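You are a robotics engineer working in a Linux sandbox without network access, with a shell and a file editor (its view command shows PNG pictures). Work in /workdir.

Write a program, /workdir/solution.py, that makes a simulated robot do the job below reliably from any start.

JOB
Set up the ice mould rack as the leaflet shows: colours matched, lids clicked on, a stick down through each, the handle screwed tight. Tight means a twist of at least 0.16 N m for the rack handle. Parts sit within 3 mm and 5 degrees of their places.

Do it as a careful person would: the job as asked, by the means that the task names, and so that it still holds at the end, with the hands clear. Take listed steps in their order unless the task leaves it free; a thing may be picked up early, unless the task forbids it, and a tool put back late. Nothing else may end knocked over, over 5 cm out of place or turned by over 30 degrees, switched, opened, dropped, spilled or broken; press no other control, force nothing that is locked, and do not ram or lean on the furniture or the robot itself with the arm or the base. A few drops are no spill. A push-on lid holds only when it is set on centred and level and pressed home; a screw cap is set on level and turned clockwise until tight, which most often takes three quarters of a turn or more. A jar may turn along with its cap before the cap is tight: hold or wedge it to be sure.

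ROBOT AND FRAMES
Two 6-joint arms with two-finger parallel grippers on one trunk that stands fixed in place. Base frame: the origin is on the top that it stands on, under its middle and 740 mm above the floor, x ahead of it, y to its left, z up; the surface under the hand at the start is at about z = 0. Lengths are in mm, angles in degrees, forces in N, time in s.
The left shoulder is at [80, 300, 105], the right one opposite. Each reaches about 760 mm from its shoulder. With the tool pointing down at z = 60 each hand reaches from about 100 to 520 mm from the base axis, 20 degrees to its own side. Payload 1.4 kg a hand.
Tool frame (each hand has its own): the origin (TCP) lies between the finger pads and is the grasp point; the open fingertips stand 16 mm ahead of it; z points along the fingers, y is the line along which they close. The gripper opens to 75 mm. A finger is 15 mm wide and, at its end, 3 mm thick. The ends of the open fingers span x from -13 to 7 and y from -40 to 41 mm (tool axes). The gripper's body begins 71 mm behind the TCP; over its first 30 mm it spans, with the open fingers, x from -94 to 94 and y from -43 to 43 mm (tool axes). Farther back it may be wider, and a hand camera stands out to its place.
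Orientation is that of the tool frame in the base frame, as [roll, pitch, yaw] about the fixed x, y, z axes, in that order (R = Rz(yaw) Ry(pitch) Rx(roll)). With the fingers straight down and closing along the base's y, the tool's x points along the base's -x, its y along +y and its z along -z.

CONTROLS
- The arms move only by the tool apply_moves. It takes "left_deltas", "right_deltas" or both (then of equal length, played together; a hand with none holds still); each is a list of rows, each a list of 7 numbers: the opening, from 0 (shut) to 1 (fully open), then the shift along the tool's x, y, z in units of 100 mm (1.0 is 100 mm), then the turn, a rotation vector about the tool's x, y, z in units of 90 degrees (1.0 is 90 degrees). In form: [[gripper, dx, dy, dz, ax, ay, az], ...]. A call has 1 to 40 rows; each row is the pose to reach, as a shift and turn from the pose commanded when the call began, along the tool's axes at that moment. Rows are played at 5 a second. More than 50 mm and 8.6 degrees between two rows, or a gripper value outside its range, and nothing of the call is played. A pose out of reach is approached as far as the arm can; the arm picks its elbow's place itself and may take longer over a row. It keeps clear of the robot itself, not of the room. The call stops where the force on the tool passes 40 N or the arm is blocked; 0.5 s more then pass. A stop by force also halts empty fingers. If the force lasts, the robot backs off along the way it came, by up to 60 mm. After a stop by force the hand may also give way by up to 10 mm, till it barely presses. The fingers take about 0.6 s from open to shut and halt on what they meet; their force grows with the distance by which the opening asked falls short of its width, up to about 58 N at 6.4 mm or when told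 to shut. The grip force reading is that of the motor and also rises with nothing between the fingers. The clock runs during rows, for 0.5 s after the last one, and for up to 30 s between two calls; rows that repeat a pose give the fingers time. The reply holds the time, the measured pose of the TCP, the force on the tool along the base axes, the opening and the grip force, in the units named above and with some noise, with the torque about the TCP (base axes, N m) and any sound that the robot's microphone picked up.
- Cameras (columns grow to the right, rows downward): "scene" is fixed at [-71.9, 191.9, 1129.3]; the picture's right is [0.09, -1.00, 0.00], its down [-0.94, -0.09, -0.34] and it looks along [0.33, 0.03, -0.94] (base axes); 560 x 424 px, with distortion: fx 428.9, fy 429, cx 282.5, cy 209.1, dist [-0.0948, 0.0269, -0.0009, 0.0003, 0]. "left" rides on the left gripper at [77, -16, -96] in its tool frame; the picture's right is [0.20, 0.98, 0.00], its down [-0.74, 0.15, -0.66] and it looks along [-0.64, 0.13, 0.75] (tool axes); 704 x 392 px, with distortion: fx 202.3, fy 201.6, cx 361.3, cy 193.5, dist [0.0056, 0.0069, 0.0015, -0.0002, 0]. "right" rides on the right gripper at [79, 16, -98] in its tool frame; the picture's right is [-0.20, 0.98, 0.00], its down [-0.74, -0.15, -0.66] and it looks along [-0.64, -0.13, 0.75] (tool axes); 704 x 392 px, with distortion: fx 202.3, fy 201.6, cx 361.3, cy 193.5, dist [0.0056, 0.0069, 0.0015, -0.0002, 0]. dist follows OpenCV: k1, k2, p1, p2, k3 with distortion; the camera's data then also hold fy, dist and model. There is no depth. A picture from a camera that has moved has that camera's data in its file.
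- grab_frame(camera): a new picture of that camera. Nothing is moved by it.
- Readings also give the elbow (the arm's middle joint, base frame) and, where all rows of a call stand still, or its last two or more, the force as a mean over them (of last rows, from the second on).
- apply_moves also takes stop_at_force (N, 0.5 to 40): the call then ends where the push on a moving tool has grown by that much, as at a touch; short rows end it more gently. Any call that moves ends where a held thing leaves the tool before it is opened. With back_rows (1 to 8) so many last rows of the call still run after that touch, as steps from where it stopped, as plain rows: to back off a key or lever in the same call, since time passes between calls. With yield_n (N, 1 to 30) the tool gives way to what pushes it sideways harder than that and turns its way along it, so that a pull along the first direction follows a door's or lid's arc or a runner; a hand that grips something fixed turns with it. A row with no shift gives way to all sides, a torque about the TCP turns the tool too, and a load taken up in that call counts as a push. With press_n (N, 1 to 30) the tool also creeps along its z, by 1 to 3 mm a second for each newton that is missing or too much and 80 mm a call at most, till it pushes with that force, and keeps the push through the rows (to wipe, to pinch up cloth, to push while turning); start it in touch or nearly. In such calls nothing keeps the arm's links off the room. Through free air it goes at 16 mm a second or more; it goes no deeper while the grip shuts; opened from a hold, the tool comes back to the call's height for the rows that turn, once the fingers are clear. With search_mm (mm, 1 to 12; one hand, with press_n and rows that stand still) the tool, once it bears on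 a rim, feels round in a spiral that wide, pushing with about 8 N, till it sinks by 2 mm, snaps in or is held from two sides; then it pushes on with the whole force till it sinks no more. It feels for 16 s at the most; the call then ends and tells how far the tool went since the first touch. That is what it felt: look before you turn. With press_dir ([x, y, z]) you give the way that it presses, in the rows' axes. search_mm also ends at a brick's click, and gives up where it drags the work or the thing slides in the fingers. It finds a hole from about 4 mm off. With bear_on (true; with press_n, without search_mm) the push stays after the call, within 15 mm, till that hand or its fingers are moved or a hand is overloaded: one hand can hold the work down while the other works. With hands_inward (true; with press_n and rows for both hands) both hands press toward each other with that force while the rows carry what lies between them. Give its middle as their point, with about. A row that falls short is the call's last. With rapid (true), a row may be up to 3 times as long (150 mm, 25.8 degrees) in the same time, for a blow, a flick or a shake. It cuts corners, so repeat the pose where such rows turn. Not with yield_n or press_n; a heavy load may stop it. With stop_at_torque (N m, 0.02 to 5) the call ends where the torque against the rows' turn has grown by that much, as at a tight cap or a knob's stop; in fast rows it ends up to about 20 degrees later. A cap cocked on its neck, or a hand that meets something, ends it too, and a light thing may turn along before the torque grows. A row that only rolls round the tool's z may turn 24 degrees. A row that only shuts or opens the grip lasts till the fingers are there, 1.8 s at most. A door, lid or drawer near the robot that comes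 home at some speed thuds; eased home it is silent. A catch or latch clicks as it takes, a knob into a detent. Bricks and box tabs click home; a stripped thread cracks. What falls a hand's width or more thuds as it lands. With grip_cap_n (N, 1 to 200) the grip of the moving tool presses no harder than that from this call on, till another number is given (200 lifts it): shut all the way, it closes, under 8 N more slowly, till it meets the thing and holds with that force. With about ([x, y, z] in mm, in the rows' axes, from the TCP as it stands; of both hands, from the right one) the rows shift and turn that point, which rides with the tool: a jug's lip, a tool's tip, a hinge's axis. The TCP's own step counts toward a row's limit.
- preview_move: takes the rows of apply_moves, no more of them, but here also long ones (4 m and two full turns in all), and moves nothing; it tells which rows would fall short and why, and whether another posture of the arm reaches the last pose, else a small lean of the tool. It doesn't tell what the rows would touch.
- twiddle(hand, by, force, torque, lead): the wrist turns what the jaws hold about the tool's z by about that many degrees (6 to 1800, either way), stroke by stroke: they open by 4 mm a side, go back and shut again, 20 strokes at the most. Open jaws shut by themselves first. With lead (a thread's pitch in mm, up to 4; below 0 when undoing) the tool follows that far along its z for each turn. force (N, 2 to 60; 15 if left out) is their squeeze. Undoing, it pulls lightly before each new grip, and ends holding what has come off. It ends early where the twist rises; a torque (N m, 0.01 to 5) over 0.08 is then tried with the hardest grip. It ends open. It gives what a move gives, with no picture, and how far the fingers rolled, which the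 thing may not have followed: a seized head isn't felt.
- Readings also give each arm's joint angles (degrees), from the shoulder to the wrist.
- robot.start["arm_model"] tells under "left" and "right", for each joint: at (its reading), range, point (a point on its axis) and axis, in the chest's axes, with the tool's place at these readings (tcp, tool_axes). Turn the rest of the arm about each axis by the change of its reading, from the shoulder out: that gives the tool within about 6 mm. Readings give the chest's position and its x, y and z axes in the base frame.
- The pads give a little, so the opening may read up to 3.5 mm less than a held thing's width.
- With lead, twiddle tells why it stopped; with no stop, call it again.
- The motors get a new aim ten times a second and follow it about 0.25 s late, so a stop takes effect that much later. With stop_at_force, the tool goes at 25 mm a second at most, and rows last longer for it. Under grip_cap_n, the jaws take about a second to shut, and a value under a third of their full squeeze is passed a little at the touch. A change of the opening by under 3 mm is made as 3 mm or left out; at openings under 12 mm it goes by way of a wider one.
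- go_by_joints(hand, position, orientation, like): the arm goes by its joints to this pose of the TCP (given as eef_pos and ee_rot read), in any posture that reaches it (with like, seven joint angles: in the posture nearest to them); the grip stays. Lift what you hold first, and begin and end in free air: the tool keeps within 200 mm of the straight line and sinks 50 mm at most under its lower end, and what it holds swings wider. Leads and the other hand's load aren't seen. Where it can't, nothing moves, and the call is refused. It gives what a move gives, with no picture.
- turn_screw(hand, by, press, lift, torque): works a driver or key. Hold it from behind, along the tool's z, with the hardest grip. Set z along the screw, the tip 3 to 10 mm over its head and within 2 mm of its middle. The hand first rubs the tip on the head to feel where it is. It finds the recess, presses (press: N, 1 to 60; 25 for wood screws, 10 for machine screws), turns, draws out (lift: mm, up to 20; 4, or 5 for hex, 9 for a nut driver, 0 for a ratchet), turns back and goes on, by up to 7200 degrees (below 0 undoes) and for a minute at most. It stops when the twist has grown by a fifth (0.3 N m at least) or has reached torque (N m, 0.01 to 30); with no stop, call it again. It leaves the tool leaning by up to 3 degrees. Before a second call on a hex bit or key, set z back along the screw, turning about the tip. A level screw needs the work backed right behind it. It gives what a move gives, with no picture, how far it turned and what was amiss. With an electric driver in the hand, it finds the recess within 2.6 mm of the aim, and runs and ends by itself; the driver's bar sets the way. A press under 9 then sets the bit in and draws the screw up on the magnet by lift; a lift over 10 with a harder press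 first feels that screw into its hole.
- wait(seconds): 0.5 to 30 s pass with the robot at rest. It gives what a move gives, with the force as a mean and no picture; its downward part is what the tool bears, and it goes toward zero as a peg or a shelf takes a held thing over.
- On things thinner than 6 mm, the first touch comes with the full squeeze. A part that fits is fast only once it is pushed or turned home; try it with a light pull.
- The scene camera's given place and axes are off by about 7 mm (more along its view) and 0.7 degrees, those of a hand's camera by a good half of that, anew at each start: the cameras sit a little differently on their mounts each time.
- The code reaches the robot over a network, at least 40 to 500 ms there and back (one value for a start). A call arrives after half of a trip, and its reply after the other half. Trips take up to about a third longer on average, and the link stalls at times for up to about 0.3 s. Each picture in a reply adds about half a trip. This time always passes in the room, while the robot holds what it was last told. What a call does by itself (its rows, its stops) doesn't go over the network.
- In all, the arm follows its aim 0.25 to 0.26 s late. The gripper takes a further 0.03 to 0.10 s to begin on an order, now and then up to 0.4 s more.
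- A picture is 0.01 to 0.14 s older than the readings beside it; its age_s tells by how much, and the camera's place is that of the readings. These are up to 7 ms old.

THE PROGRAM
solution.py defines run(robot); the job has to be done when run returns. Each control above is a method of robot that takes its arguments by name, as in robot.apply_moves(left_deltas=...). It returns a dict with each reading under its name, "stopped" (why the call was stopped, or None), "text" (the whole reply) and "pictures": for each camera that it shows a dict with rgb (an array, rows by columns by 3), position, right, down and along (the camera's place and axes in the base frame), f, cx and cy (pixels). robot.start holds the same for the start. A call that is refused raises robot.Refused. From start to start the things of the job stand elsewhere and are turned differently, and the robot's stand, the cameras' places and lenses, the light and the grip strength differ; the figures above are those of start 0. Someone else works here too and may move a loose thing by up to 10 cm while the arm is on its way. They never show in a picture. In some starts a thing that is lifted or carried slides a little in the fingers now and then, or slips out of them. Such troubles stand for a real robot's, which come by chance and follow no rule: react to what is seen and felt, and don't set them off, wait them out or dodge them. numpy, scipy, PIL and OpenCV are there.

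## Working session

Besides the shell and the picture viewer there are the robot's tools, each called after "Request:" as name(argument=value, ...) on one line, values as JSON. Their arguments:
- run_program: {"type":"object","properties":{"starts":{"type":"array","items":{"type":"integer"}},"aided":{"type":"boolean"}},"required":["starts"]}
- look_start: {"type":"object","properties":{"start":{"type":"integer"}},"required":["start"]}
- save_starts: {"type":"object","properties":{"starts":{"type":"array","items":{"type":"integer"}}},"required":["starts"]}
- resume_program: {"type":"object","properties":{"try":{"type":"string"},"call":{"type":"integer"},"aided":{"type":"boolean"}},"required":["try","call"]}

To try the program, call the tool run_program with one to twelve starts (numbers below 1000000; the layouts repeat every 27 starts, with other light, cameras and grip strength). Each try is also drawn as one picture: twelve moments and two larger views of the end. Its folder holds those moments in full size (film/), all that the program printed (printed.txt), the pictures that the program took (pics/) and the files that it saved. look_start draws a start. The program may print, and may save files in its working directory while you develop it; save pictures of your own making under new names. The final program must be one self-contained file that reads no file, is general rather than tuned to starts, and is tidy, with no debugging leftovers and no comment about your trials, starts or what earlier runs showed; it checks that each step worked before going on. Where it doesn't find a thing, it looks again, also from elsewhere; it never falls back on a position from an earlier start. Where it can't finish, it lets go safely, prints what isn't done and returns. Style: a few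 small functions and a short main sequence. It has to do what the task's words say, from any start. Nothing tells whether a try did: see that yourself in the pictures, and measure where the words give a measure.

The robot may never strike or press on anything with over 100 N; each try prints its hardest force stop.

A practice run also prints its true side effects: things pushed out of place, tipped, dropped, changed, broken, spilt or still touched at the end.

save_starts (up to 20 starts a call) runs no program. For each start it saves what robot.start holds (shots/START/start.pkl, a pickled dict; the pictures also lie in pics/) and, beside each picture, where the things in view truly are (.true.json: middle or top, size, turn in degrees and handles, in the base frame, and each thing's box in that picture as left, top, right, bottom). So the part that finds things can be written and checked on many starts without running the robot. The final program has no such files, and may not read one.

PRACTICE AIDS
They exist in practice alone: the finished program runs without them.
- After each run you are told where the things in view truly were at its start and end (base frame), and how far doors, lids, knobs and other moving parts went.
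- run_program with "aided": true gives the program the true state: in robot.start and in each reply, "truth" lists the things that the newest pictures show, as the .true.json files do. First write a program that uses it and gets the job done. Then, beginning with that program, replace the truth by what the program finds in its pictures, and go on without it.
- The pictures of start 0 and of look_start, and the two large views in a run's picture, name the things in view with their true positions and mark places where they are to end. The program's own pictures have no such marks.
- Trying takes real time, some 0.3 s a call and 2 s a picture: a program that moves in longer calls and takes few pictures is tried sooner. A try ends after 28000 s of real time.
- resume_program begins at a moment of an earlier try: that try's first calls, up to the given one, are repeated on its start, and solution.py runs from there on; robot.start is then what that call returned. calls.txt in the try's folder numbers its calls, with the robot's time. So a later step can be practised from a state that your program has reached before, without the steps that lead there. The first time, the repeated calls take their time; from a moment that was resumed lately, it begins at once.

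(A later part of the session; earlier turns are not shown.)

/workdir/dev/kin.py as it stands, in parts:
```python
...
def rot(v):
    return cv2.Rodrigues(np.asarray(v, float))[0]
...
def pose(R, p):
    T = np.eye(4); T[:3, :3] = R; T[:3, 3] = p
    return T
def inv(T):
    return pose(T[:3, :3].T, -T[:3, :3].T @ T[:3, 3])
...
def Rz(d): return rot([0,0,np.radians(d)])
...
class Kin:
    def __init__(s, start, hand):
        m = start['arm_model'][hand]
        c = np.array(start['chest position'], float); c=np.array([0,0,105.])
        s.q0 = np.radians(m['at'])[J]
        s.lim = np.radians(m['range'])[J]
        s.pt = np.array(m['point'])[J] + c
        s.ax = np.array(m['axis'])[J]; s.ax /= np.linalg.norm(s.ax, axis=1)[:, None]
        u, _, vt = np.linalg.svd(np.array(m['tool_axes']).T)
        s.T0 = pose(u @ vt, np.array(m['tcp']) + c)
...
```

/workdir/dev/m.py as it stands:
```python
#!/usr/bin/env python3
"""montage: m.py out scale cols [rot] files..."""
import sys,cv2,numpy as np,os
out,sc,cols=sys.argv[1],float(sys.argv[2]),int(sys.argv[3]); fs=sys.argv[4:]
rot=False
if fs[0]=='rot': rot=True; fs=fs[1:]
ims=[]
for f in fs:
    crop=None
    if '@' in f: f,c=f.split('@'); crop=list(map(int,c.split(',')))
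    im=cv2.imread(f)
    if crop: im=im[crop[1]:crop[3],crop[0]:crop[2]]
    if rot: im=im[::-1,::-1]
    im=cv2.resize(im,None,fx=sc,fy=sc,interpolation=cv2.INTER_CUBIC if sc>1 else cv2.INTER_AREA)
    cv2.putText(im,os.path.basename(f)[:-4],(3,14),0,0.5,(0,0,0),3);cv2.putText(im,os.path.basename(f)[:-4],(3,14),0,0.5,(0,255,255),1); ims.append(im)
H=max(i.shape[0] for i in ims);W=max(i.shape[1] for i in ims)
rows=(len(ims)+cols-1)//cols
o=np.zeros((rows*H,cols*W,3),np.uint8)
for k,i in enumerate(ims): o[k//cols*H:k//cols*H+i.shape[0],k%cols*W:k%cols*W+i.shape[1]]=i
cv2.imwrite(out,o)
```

```bash
cd /workdir; ls runs; ls runs/*start7; cat runs/*start7/printed.txt
```

```text
002_start1
004_start0
005_start0
005_start5
005_start7
calls.txt
film
film.png
log.pkl
pics
printed.txt
solution.py
1 [272.6  267.12 148.7 ] [-0.   -0.42  0.8 ] [-0.56  0.23  0.39] [1.3, 0.1, 1.2]
2 [207.35 186.23 211.48] [-0.35  0.47 -2.58] [-0.03  0.63  0.31] [2.1, 0.3, 0.2]
3 [311.72 150.09 142.32] [-2.72  2.21  0.28] [ 0.28 -0.07 -0.08] [-3.4, 0.7, -1.4]
4 [271.33 224.12 163.03] [0.97 0.38 0.17] [ 0.36 -0.11 -0.3 ] [1.8, -1.0, 1.3]
5 [201.32 122.05 157.03] [-0.92  0.15  0.17] [-0.23  0.27  0.2 ] [0.4, 0.2, 0.6]
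6 [297.56 200.34 184.54] [-1.06  1.06 -0.74] [-0.01 -0.58  0.18] [-1.7, 0.5, -2.2]
7 [324.61 135.13 154.88] [0.49 2.17 0.72] [0.44 0.13 0.69] [1.0, 0.0, 1.0]
8 [193.96 152.68 148.68] [3.14 0.52 0.82] [ 0.24 -0.76 -0.03] [2.0, -1.0, 2.0]
9 [254.48 198.15 149.85] [-1.18  0.55 -2.35] [0.05 0.03 0.1 ] [-0.7, -0.3, -1.1]
10 [220.97 163.08 187.95] [-1.07  0.62 -1.85] [-0.26  0.27 -0.18] [-1.1, 2.5, -2.6]
11 [203.28  83.31 181.93] [-0.98  4.19 -1.23] [ 0.27 -0.17  0.2 ] [-0.5, 2.8, -1.9]
12 [206.9  222.43 161.4 ] [0.5  0.57 1.8 ] [ 0.09 -0.05  0.31] [0.9, -0.1, 2.3]
13 [198.36 146.15 170.75] [ 0.34  2.25 -2.05] [ 0.18 -0.23  0.83] [-1.5, 1.4, -1.6]
14 [195.34 134.9  176.75] [-1.14  1.4  -2.35] [0.1  0.55 0.42] [1.5, -0.2, 0.5]
15 [264.86 186.26 171.48] [-0.06  0.74  0.52] [ 0.23 -0.02  0.2 ] [-0.9, -1.1, 2.1]
16 [339.06 141.34 160.96] [-1.36  0.66 -0.46] [-0.37  0.25 -0.32] [-2.5, 1.5, -1.8]
17 [317.53 164.7  175.2 ] [ 0.57 -0.2  -0.2 ] [0.4  0.08 0.01] [2.2, -0.7, 1.7]
18 [251.01 198.57 166.29] [ 1.29  0.23 -0.29] [ 0.1  -0.15  0.13] [1.1, 0.0, 1.2]
19 [333.45 150.5  156.46] [-2.05  1.   -0.06] [-0.42 -0.19 -0.34] [-3.1, 2.8, -1.9]
20 [208.16 175.86 185.34] [-0.46 -0.56  0.46] [-0.14  0.45  0.42] [1.7, -1.3, 1.3]
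21 [207.85 149.28 144.3 ] [-0.35  0.32  0.1 ] [-0.16  0.36 -0.09] [2.3, -0.3, 1.9]
22 [255.97 229.83 157.29] [ 0.23 -0.03 -0.19] [0.21 0.03 0.11] [-0.3, -1.4, -1.0]
23 [255.13 250.6  214.39] [ 0.17 -0.1  -3.19] [-0.54  0.32  0.65] [-1.2, 0.4, -0.7]
24 [210.18 220.63 201.99] [ 0.02 -1.73  0.11] [-0.83  0.28  0.47] [0.4, 0.0, 0.1]
25 [161.22 152.99 204.  ] [-0.82  3.01 -3.2 ] [ 1.06 -0.08 -0.06] [0.1, 0.6, -0.9]
26 [263.66 198.84 167.2 ] [-0.46  0.96  1.9 ] [ 0.53 -0.48 -0.43] [1.5, -1.7, 1.6]
27 [283.17 196.63 165.35] [-1.67  1.67 -2.35] [-0.3   0.35  0.44] [-2.0, -0.5, -2.0]
28 [245.18 249.05 166.73] [-1.18 -0.65 -1.83] [-0.31  0.04 -0.47] [-2.2, 0.7, -1.8]
29 [259.99 176.26 144.34] [0.51 0.44 3.66] [-0.67 -0.33 -0.11] [0.4, 0.6, 1.3]
30 [240.29 154.39 208.61] [-1.69  0.81 -3.61] [0.49 0.79 0.17] [1.1, 0.5, -1.5]
31 [212.43 186.01 185.08] [ 1.47 -2.01  0.62] [-0.76 -0.05  0.26] [0.3, -0.4, -0.4]
32 [296.27 135.45 140.95] [-3.17  1.75 -0.95] [ 0.41  0.14 -0.38] [-0.1, 0.7, -1.0]
33 [231.01 177.78 158.95] [ 2.39 -0.78  0.95] [ 0.31 -0.53  0.16] [0.6, -2.1, 1.2]
34 [264.01 169.83 169.52] [-1.51  0.57 -1.62] [-0.36  0.12  0.48] [-1.7, 2.4, -3.5]
35 [315.05 161.76 179.05] [-2.95  1.24 -0.45] [ 0.3  -0.02 -0.44] [-2.0, -0.5, 0.4]
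36 [247.14 254.3  136.46] [ 0.76  0.6  -0.06] [ 0.36  0.03 -0.49] [2.7, -0.2, 1.2]
0 1 [-1.6  0.7 -0.8] [-0.24  0.18  0.52] [36.6 -3.8 97.3 76.5 89.7  0.3] [-1.4, 1.2, -2.3]
0 1 [-1.7  0.4 -0.6] [-0.24  0.18  0.32] [36.6 -3.6 97.1 76.5 89.7  0.1] [-1.3, 0.0, -1.1]
0 1 [-1.5  0.  -0.5] [-0.3   0.1   0.32] [36.5 -3.4 96.8 76.5 89.7  0. ] [-0.9, 0.2, -1.3]
0 1 [-1.6 -0.7 -0.2] [-0.3   0.1   0.32] [36.5 -3.1 96.5 76.5 89.7  0. ] [-1.3, 1.2, -2.0]
0 1 [-1.7  0.2 -0.3] [-0.22  0.04  0.13] [36.3 -3.1 96.5 76.5 89.7 -0.3] [-1.1, 0.7, -0.5]
0 -1 [-1.  -0.2 -0.3] [-0.22  0.04  0.13] [36.5 -3.1 96.5 76.5 89.7 -0.3] [-1.6, 1.0, -1.2]
0 -1 [-0.1 -0.3 -0.3] [-0.22  0.04  0.03] [36.5 -3.1 96.5 76.5 89.7 -0.3] [0.2, -0.5, -0.8]
0 -1 [ 0.5 -1.  -0.2] [-0.22  0.04  0.03] [36.6 -3.2 96.5 76.5 89.8 -0.3] [0.6, -0.4, 0.5]
0 -1 [ 1.4 -1.1 -0.2] [-0.22  0.04 -0.07] [36.6 -3.2 96.5 76.5 89.8 -0.3] [0.9, 0.4, -0.2]
0 -1 [ 2.  -1.4 -0.2] [-0.22  0.04 -0.07] [36.7 -3.2 96.6 76.5 89.8 -0.2] [1.5, -0.6, 1.5]
0 -1 [ 2.2 -0.7 -0.7] [-0.16  0.12 -0.06] [36.7 -3.3 96.7 76.5 89.8 -0.2] [1.0, -1.6, 0.3]
0 -1 [ 1.5 -1.  -1.2] [-0.1   0.2  -0.16] [37.  -3.5 97.1 76.5 89.8  0. ] [2.4, -0.7, 0.9]
0 -1 [ 2.2 -1.3 -1.2] [-0.1   0.2  -0.16] [37.1 -3.5 97.1 76.5 89.8  0.1] [0.4, -0.7, 1.1]
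0 -1 [ 2.6 -1.1 -0.4] [-0.16  0.12 -0.16] [37.1 -3.7 97.1 76.5 89.8  0.1] [0.9, -0.7, 1.0]
0 -1 [ 2.2 -1.6 -0.6] [-0.16  0.12 -0.16] [37.4 -3.9 97.4 76.5 89.8  0.3] [2.0, -0.3, 0.6]
0 1 [ 1.3 -1.5 -0.7] [-0.16  0.12 -0.16] [37.3 -3.9 97.4 76.5 89.8  0.3] [1.9, -1.3, 1.1]
0 1 [ 0.5 -1.3 -0.7] [-0.16  0.12 -0.16] [37.3 -3.9 97.4 76.5 89.8  0.3] [1.0, 0.2, 0.5]
0 1 [-0.5 -1.3 -0.7] [-0.16  0.12 -0.16] [37.3 -3.9 97.4 76.5 89.8  0.3] [1.0, 0.5, 0.0]
0 1 [-1.5 -0.7 -0.9] [-0.1   0.2  -0.06] [37.1 -3.9 97.4 76.6 89.8  0.3] [-0.8, 0.4, -0.7]
0 1 [-2.3 -0.7 -0.9] [-0.1   0.2   0.04] [37.1 -3.9 97.4 76.6 89.8  0.3] [-2.0, 0.3, -1.6]
1 1 [-1.7 -0.9 -0.8] [-0.1   0.2  -0.06] [36.9 -3.9 97.4 76.6 89.8  0.1] [-0.1, -0.3, -0.1]
1 1 [-1.6 -1.9 -0.8] [-0.1   0.2  -0.06] [36.9 -3.9 97.3 76.6 89.8  0.1] [-1.2, 0.1, -0.5]
1 1 [-1.2 -2.2 -0.8] [-0.1   0.2   0.04] [36.7 -3.9 97.3 76.6 89.8 -0.1] [-0.6, 0.1, 0.2]
1 1 [-0.3 -2.  -0.8] [-0.08  0.06  0.05] [36.5 -3.9 97.3 76.6 89.8 -0.3] [-0.2, -1.1, -0.4]
1 1 [ 0.  -2.5 -0.8] [-0.08  0.06  0.05] [36.4 -3.9 97.4 76.6 89.8 -0.4] [1.2, -1.6, 1.4]
1 -1 [-0.1 -1.7 -0.8] [-0.08  0.06  0.05] [36.4 -3.9 97.4 76.6 89.8 -0.4] [0.8, -0.6, -0.3]
1 -1 [-0.2 -0.8 -0.8] [-0.02  0.14 -0.05] [36.5 -3.9 97.4 76.6 89.8 -0.4] [0.1, -0.5, 0.0]
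1 -1 [-0.3  0.  -0.8] [-0.02  0.14 -0.05] [36.5 -3.9 97.4 76.6 89.8 -0.4] [-1.3, 0.4, -0.6]
1 -1 [-0.9  0.4 -0.6] [-0.02  0.14 -0.15] [36.7 -3.9 97.3 76.6 89.8 -0.3] [0.3, 1.5, -0.5]
1 -1 [-0.9  1.1 -0.5] [-0.08  0.06 -0.15] [36.8 -3.8 97.3 76.6 89.8 -0.2] [-1.2, 1.3, -2.1]
1 -1 [-0.8  1.5 -0.4] [-0.08  0.06 -0.15] [36.8 -3.8 97.2 76.6 89.9 -0.2] [-0.7, 2.1, 0.1]
1 -1 [-1.7  1.1 -1.2] [-0.02  0.14 -0.15] [37.1 -3.6 97.2 76.6 89.9  0.1] [-1.1, 1.7, -1.0]
1 -1 [-1.4  1.  -0.8] [-0.1   0.2  -0.16] [37.3 -3.5 97.  76.6 89.9  0.2] [-0.7, 1.1, -0.9]
1 -1 [-0.9  1.1 -0.6] [-0.1   0.2  -0.16] [37.4 -3.3 96.8 76.6 89.9  0.3] [-0.8, 1.5, -2.2]
1 -1 [-1.2  1.6 -0.5] [-0.1   0.2  -0.16] [37.5 -3.3 96.7 76.6 89.9  0.5] [-2.0, 2.8, -2.8]
1 1 [-1.1  0.5 -0.5] [-0.16  0.12 -0.16] [37.5 -3.3 96.7 76.6 89.9  0.5] [-0.7, -0.1, -0.3]
1 1 [-1.  -0.3 -0.5] [-0.16  0.12 -0.16] [37.5 -3.3 96.7 76.6 89.9  0.5] [-0.5, -1.1, 0.0]
1 1 [-0.7 -0.9 -0.2] [-0.16  0.12 -0.06] [37.3 -3.3 96.7 76.6 89.9  0.5] [0.4, 1.4, -0.3]
1 1 [-0.5 -1.6 -0.2] [-0.16  0.12  0.04] [37.2 -3.3 96.7 76.6 89.9  0.4] [0.6, -1.3, 0.5]
1 1 [-0.4 -2.5 -0.2] [-0.16  0.12  0.04] [37.2 -3.3 96.7 76.6 89.9  0.4] [0.2, -1.0, 0.6]
2 1 [-0.7 -2.3 -1.4] [-0.1   0.2   0.04] [37.2 -3.3 96.7 76.7 89.9  0.4] [-0.2, -0.4, -0.3]
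2 1 [-1.2 -1.9 -2.3] [-0.04  0.28  0.04] [37.2 -3.3 96.7 76.9 89.9  0.4] [-0.1, 0.4, 0.3]
2 1 [-1.9 -1.1 -3.2] [0.08 0.44 0.04] [37.2 -3.3 96.7 77.1 89.9  0.4] [-0.3, -0.3, -0.7]
2 1 [-2.  -1.3 -3.2] [0.08 0.44 0.04] [37.2 -3.3 96.5 77.3 89.9  0.4] [-0.5, 0.0, -0.7]
2 1 [-1.4 -1.5 -2.3] [-0.04  0.28  0.04] [37.2 -3.3 96.  77.5 89.9  0.4] [-0.4, 1.2, -1.4]
2 -1 [-1.3 -1.4 -1.3] [-0.04  0.28  0.04] [37.2 -3.3 96.  77.5 89.9  0.3] [-0.1, 0.0, -0.7]
2 -1 [-1.2 -1.5 -0.3] [-0.1   0.2   0.04] [37.2 -3.3 96.  77.4 89.9  0.4] [0.2, 0.0, 0.0]
2 -1 [-0.7 -1.9  0.7] [-0.16  0.12  0.04] [37.2 -3.3 96.  77.3 89.9  0.4] [-0.2, -1.0, 1.3]
2 -1 [-0.7 -1.9  1.7] [-0.16  0.12  0.04] [37.2 -3.3 96.  77.3 89.9  0.3] [0.2, -0.4, 1.5]
2 -1 [-0.6 -1.8  1.4] [-0.16  0.12  0.04] [37.2 -3.3 96.4 77.  89.9  0.3] [0.9, -0.8, 1.6]
2 -1 [-0.8 -1.6  1.2] [-0.1   0.2   0.04] [37.2 -3.3 96.7 76.8 89.9  0.3] [0.0, -1.7, 1.4]
2 -1 [-1.  -1.5  0.1] [-0.04  0.28  0.04] [37.1 -3.4 97.1 76.5 89.9  0.3] [-0.6, -2.3, 0.6]
2 -1 [-0.7 -1.6  0.5] [0.02 0.36 0.04] [37.1 -3.4 97.3 76.4 89.9  0.3] [0.7, -0.2, 0.6]
2 -1 [-0.8 -1.6  0.3] [0.02 0.36 0.04] [37.1 -3.4 97.5 76.1 89.9  0.3] [0.6, -2.3, 1.5]
2 -1 [-0.5 -1.8  0.1] [-0.04  0.28  0.04] [37.1 -3.4 97.8 75.8 89.9  0.3] [0.7, -1.7, 1.6]
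2 1 [-0.5 -1.7 -0.9] [-0.04  0.28  0.04] [37.1 -3.4 97.8 75.8 89.9  0.3] [0.2, -0.8, 0.4]
2 1 [-0.6 -1.6 -1.8] [0.02 0.36 0.04] [37.1 -3.4 97.8 75.9 89.9  0.3] [-0.8, 0.1, 0.2]
2 1 [-0.6 -1.6 -2.8] [0.02 0.36 0.04] [37.1 -3.4 97.8 75.9 89.9  0.3] [-0.6, -1.1, -0.1]
2 1 [-1.  -1.4 -3.7] [0.08 0.44 0.04] [37.1 -3.4 97.8 76.  89.9  0.3] [-0.8, -0.5, -1.1]
2 1 [-1.5 -1.1 -3.5] [0.14 0.52 0.04] [37.1 -3.4 97.5 76.3 89.9  0.3] [-0.5, -0.2, -2.1]
```

```bash
cd /workdir; P=runs/005_start7/pics; F=($(ls $P/*left.png | sed -n '2,37p')); dev/m.py dev/a.png 0.62 4 rot ${F[@]:0:20}
```

```text
(no output)
```

View /workdir/dev/a.png

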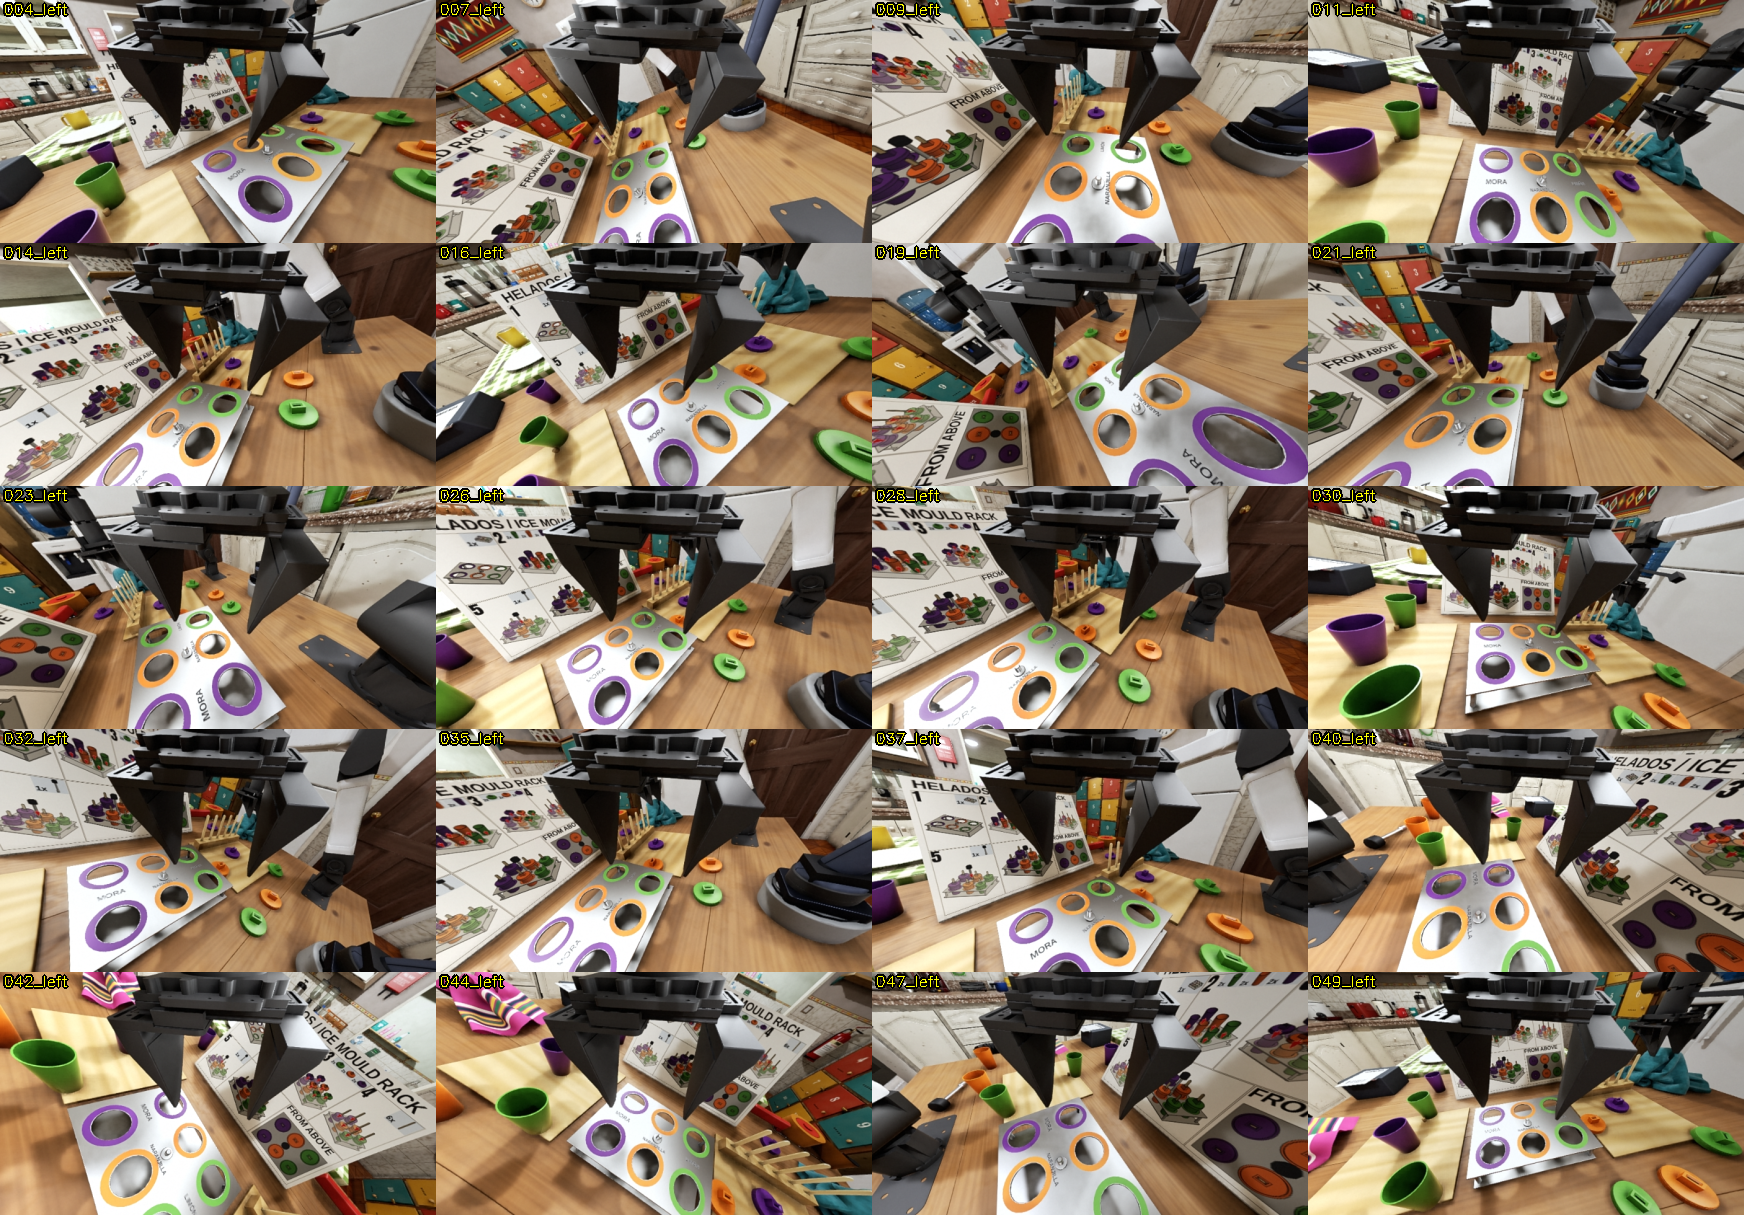

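```bash
cd /workdir; P=runs/005_start7/pics; dev/m.py dev/a.png 4 2 rot $P/009_left.png@250,10,450,130 $P/019_left.png@100,20,350,160 $P/014_left.png@140,70,340,200 $P/016_left.png@0,0,200,130 $P/011_left.png@0,100,220,300  $P/049_left.png@0,0,220,130
```

```text
(no output)
```

View /workdir/dev/a.png

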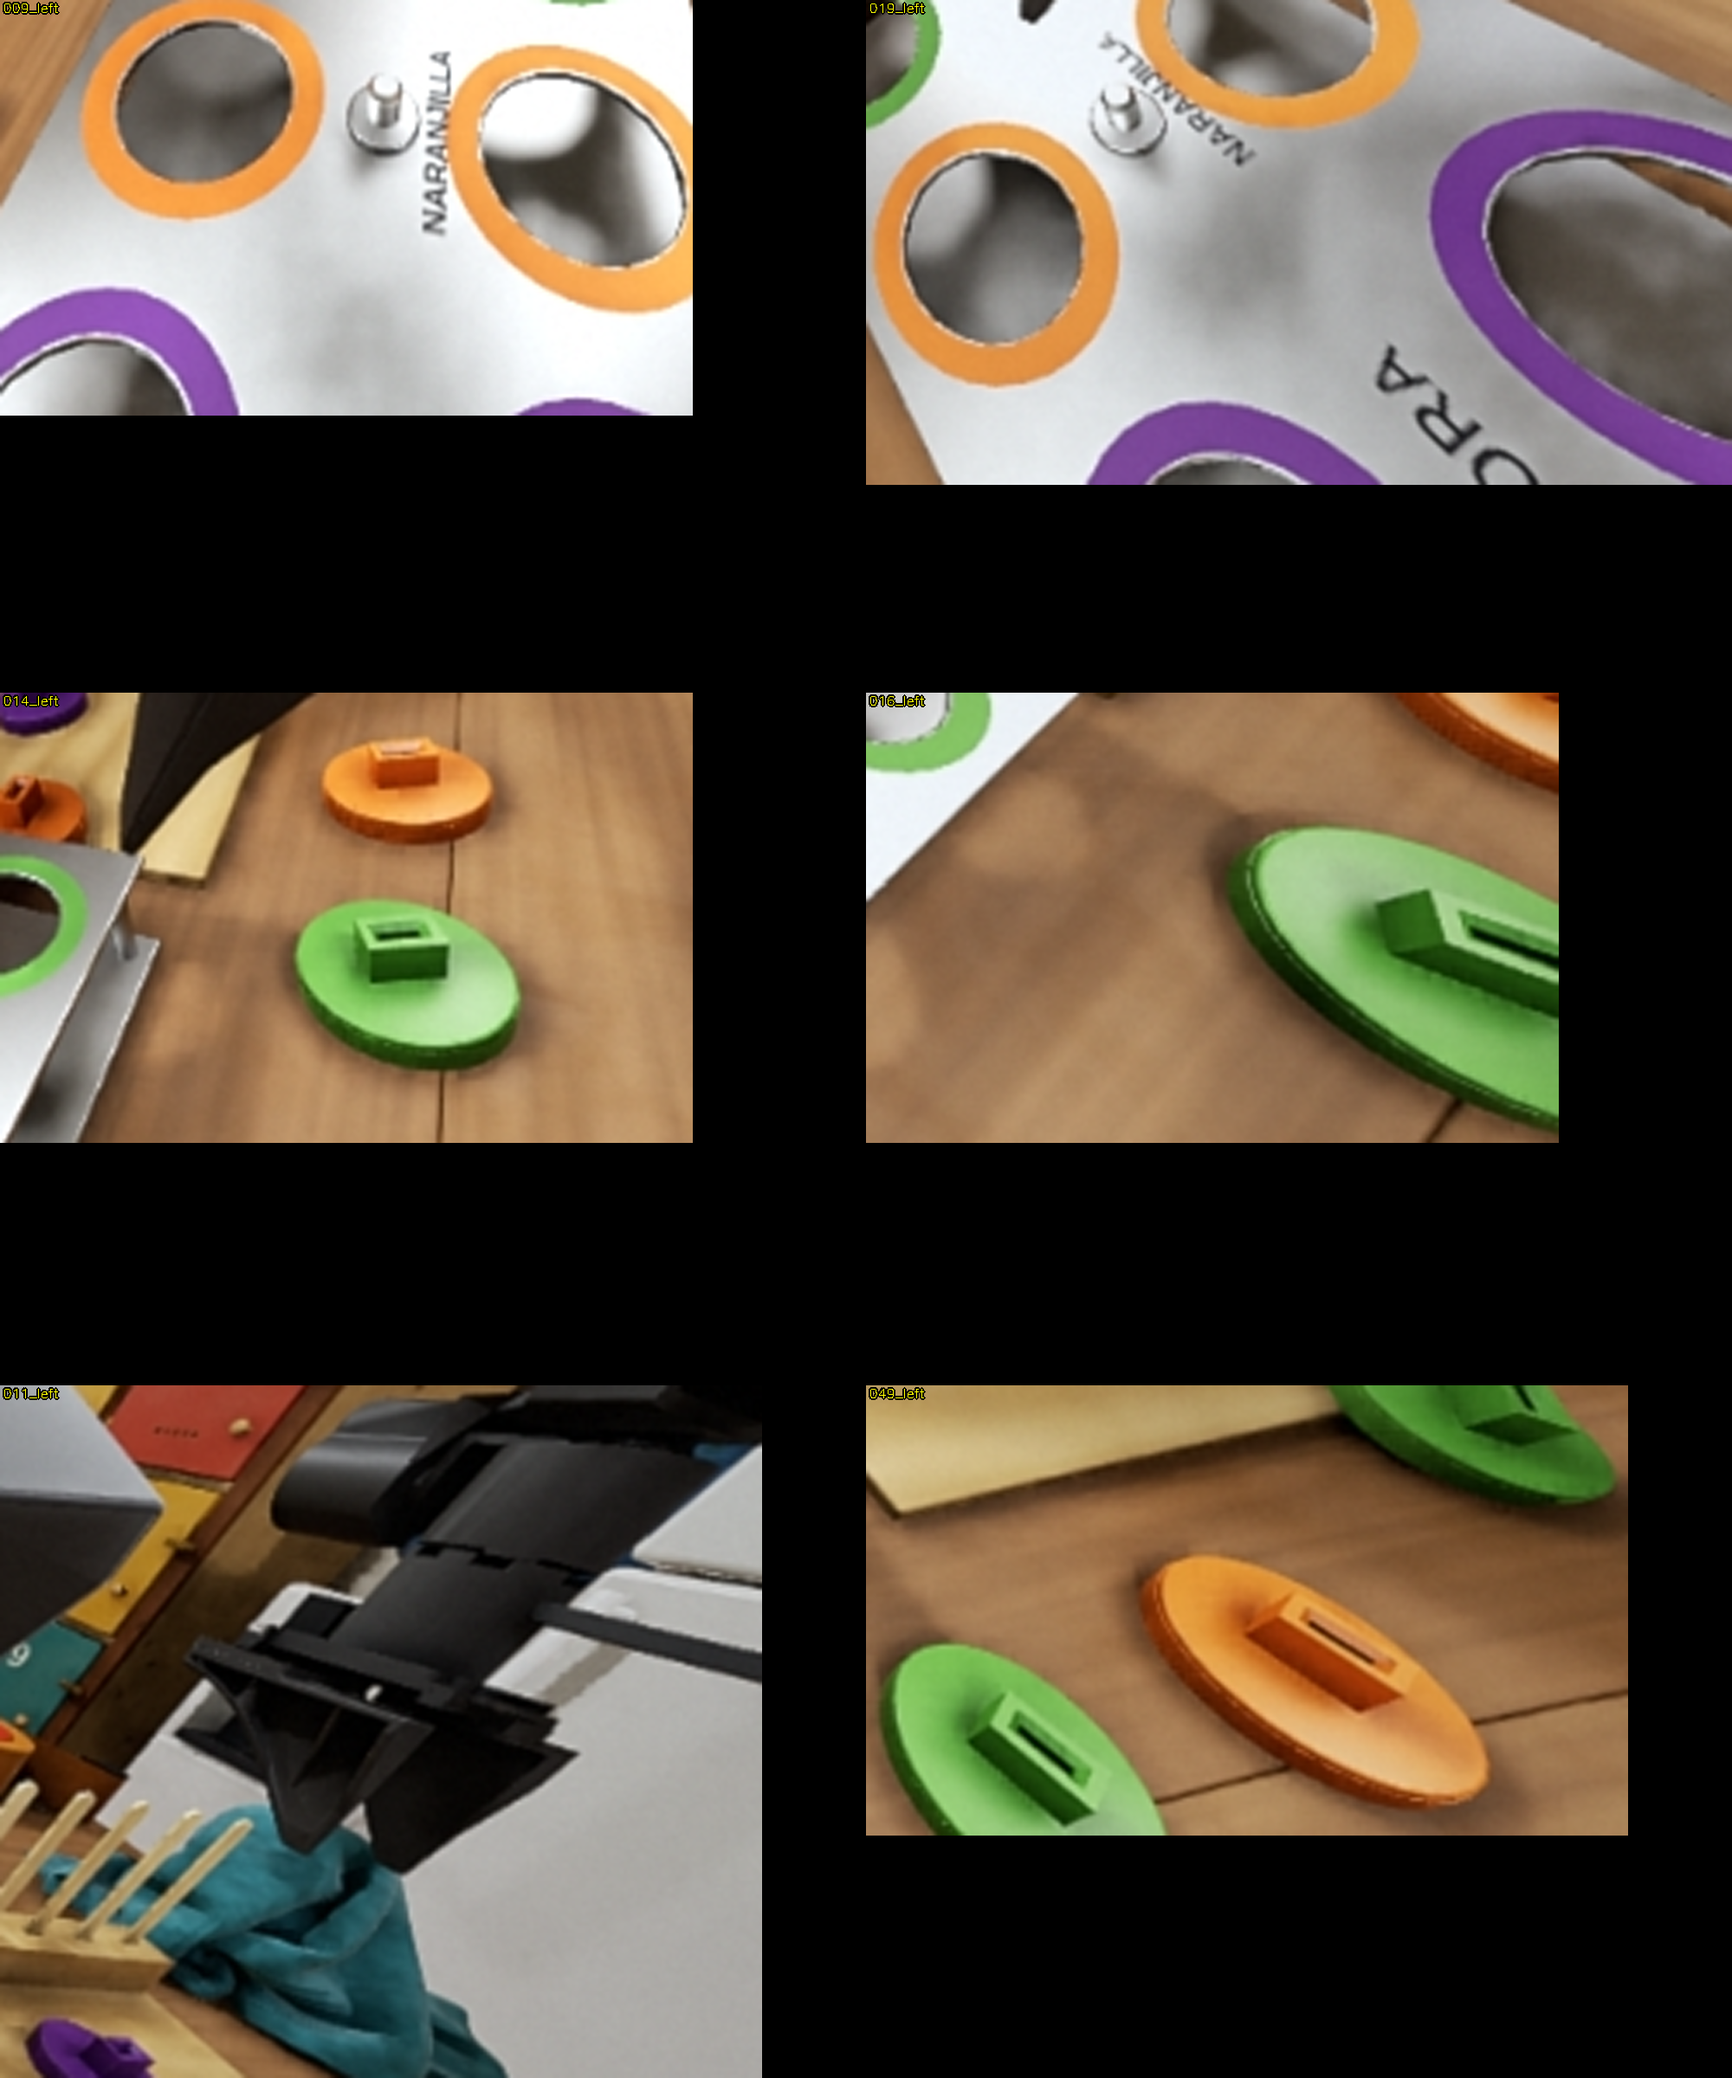

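```bash
cd /workdir; cat > dev/cal0.py <<'E'
import pickle,sys,json; sys.path.insert(0,'dev')
from kin import *
from scipy.optimize import least_squares
from scipy.ndimage import map_coordinates
np.set_printoptions(precision=2,suppress=True,linewidth=200)
def campose(p):
    u,_,vt=np.linalg.svd(np.c_[p['right'],p['down'],p['along']]); return pose(u@vt,p['position'])
def proj(p,C,X):
    Y=(X-C[:3,3])@C[:3,:3]; x=Y[...,0]/Y[...,2]; y=Y[...,1]/Y[...,2]; r2=x*x+y*y; k1,k2,p1,p2,k3=p['dist']
    g=1+k1*r2+k2*r2*r2
    return np.stack([p['f']*(x*g+2*p1*x*y+p2*(r2+2*x*x))+p['cx'],p['fy']*(y*g+p1*(r2+2*y*y)+2*p2*x*y)+p['cy']],-1)
def maps(rgb):
    f=rgb.astype(np.float32); r,g,b=f[...,0],f[...,1],f[...,2]; s=f.max(-1)+20
    return {0:np.clip((np.minimum(r*1.2,b)-g)/s/0.15,0,1),1:np.clip((r-b)/s/0.4,0,1)*(r>g)*(g>b),2:np.clip((g-np.maximum(r,b))/s/0.15,0,1)}
def rings(m,r,n=48):
    a=np.arange(n)*2*np.pi/n; c=np.c_[np.cos(a),np.sin(a),0*a]
    return np.array([[np.array([sx*m[0]/2,(1-k)*m[1],0])+r*c for sx in(-1,1)] for k in range(3)])
def upd(C,x,c): # rotate about c
    R=rot(x[:3]); return pose(R@C[:3,:3],R@(C[:3,3]-c)+c+x[3:])
def samp(im,uv): return map_coordinates(im,[uv[...,1],uv[...,0]],order=1,mode='constant',cval=np.nan)
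def fit(p,C,m):
    M=maps(p['rgb']); mid=rings(m,(m[2]+m[3])/2,24)
    D={k:cv2.distanceTransform((M[k]<0.6).astype(np.uint8),cv2.DIST_L2,3) for k in M}
    # coarse: search camera rotation
    best=None
    out=rings(m,m[2]+3,24); inn=rings(m,m[3]-4,24)
    def sc(C):
        return sum(np.nansum(samp(M[k],proj(p,C,mid[k]))-.5*samp(M[k],proj(p,C,out[k]))-.5*samp(M[k],proj(p,C,inn[k]))) for k in range(3))
    c=C[:3,3]
    for step,n in((1.2,7),(0.4,3)):
        cands=[C@pose(rot(np.radians([a*step,b*step,0])),0) for a in range(-n,n+1) for b in range(-n,n+1)]
        C=max(cands,key=sc)
    f=p['rgb'].astype(np.float32); chroma=f.max(-1)-f.min(-1)
    for it,w in enumerate((6,5,4,3,2.5,2.5)):
        obs=[]
        for r,sg in((m[2],1),(m[3],-1)):
            X=rings(m,r); Xo=rings(m,r+sg*0.5)
            u=proj(p,C,X); t=np.roll(u,-1,2)-np.roll(u,1,2); nrm=np.stack([t[...,1],-t[...,0]],-1); nrm/=np.linalg.norm(nrm,axis=-1,keepdims=True)
            nrm*=np.sign(((proj(p,C,Xo)-u)*nrm).sum(-1))[...,None]
            s=np.arange(-w,w+.01,.5)
            for k in range(3):
                P=u[k][...,None,:]+nrm[k][...,None,:]*s[:,None]
                v=samp(chroma,P); mm=samp(M[k],P)
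                g=np.nan_to_num(v[...,:-1]-v[...,1:]); g=np.clip(g,0,None)
                i=g.argmax(-1); sm=(s[:-1]+s[1:])/2
                wt=g*(np.abs(sm-sm[i][...,None])<=1.5); d=(wt*sm).sum(-1)/(wt.sum(-1)+1e-6)
                ok=np.isfinite(v).all(-1)&(wt.sum(-1)>25)&(np.nanmax(np.nan_to_num(mm),-1)>0.7)&(np.nan_to_num(f.max(-1)[np.clip(P[...,-1,1],0,391).astype(int),np.clip(P[...,-1,0],0,703).astype(int)])>(70 if sg>0 else 0))
                idx=np.argwhere(ok)
                for a,b in idx: obs.append((k,a,b,sg,*(u[k,a,b]+nrm[k,a,b]*d[a,b]),*nrm[k,a,b]))
        obs=np.array(obs)
        if len(obs)<60: return None
        r=least_squares(lambda x:res(p,upd(C,x,c),m,obs),np.zeros(6),loss='cauchy',f_scale=max(.4,w/4),x_scale=[.01]*3+[1]*3)
        C=upd(C,r.x,c)
    return C,obs,r.fun
def res(p,C,m,obs):
    k,a,b,sg=obs[:,:4].T; r=np.where(sg>0,m[2],m[3]); an=b*2*np.pi/48
    X=np.c_[(a*2-1)*m[0]/2+r*np.cos(an),(1-k)*m[1]+r*np.sin(an),0*r]
    return ((proj(p,C,X)-obs[:,4:6])*obs[:,6:8]).sum(1)
if __name__=='__main__':
  for run in sys.argv[1:]:
    d=pickle.load(open(f'runs/{run}/log.pkl','rb'))
    t=[t for t in d['start']['truth'] if 'rack' in t['name']][0]
    K=pose(Rz(t['yaw']+90),[*t['centre'][:2],48])
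    m=np.array([90,76,31,23.])
    out=[]
    for e in d['log']:
        C0=inv(K)@campose(e['pic']); r=fit(e['pic'],C0,m)
        if r is None: print('fail'); continue
        e['C'],e['obs']=K@r[0],r[1]; e['rms']=np.median(abs(r[2])); e['inl']=(abs(r[2])<.7).sum(); out.append(e)
    good=[e for e in out if e['tag']=='cal' and e['inl']>200]
    for it in range(1):
        def F(x):
            mm=np.r_[x[0],76,x[1:3]]
            return np.concatenate([res(e['pic'],upd(inv(K)@e['C'],x[3+6*i:9+6*i],np.zeros(3)),mm,e['obs']) for i,e in enumerate(good[:12])])
        r=least_squares(F,np.r_[90,31,23,np.zeros(6*12)],loss='cauchy',f_scale=.4,x_scale='jac'); print(run,r.x[:3],np.median(abs(r.fun)))
    print([(e['inl'],round(e['rms'],2)) for e in out[:36]].__repr__().replace('np.int64','').replace('np.float64',''))
    pickle.dump((d['start'],K,out),open(f'dev/{run}.pkl','wb'))
E
python3 dev/cal0.py 005_start7 005_start0
```

```text
005_start7 [91.88 30.74 23.19] 0.127038317424007
[((427), (0.29)), ((437), (0.26)), ((328), (0.34)), ((478), (0.26)), ((411), (0.27)), ((387), (0.33)), ((304), (0.44)), ((377), (0.28)), ((425), (0.32)), ((508), (0.28)), ((381), (0.36)), ((518), (0.23)), ((483), (0.28)), ((448), (0.28)), ((420), (0.28)), ((327), (0.38)), ((313), (0.48)), ((477), (0.33)), ((327), (0.39)), ((507), (0.25)), ((471), (0.28)), ((382), (0.34)), ((448), (0.26)), ((518), (0.26)), ((478), (0.27)), ((368), (0.4)), ((418), (0.29)), ((486), (0.25)), ((308), (0.38)), ((482), (0.3)), ((450), (0.27)), ((375), (0.41)), ((469), (0.33)), ((402), (0.37)), ((329), (0.44)), ((331), (0.38))]
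005_start0 [91.84 30.68 23.18] 0.15378060905617913
[((512), (0.28)), ((358), (0.37)), ((308), (0.42)), ((491), (0.25)), ((392), (0.37)), ((356), (0.41)), ((311), (0.36)), ((423), (0.3)), ((362), (0.3)), ((443), (0.29)), ((394), (0.27)), ((478), (0.27)), ((517), (0.27)), ((271), (0.47)), ((463), (0.32)), ((438), (0.28)), ((514), (0.27)), ((438), (0.28)), ((409), (0.3)), ((387), (0.3)), ((320), (0.44)), ((485), (0.32)), ((376), (0.38)), ((377), (0.34)), ((490), (0.25)), ((325), (0.34)), ((377), (0.33)), ((390), (0.33)), ((401), (0.33)), ((406), (0.35)), ((430), (0.32)), ((437), (0.31)), ((311), (0.37)), ((437), (0.34)), ((493), (0.28)), ((354), (0.41))]
```

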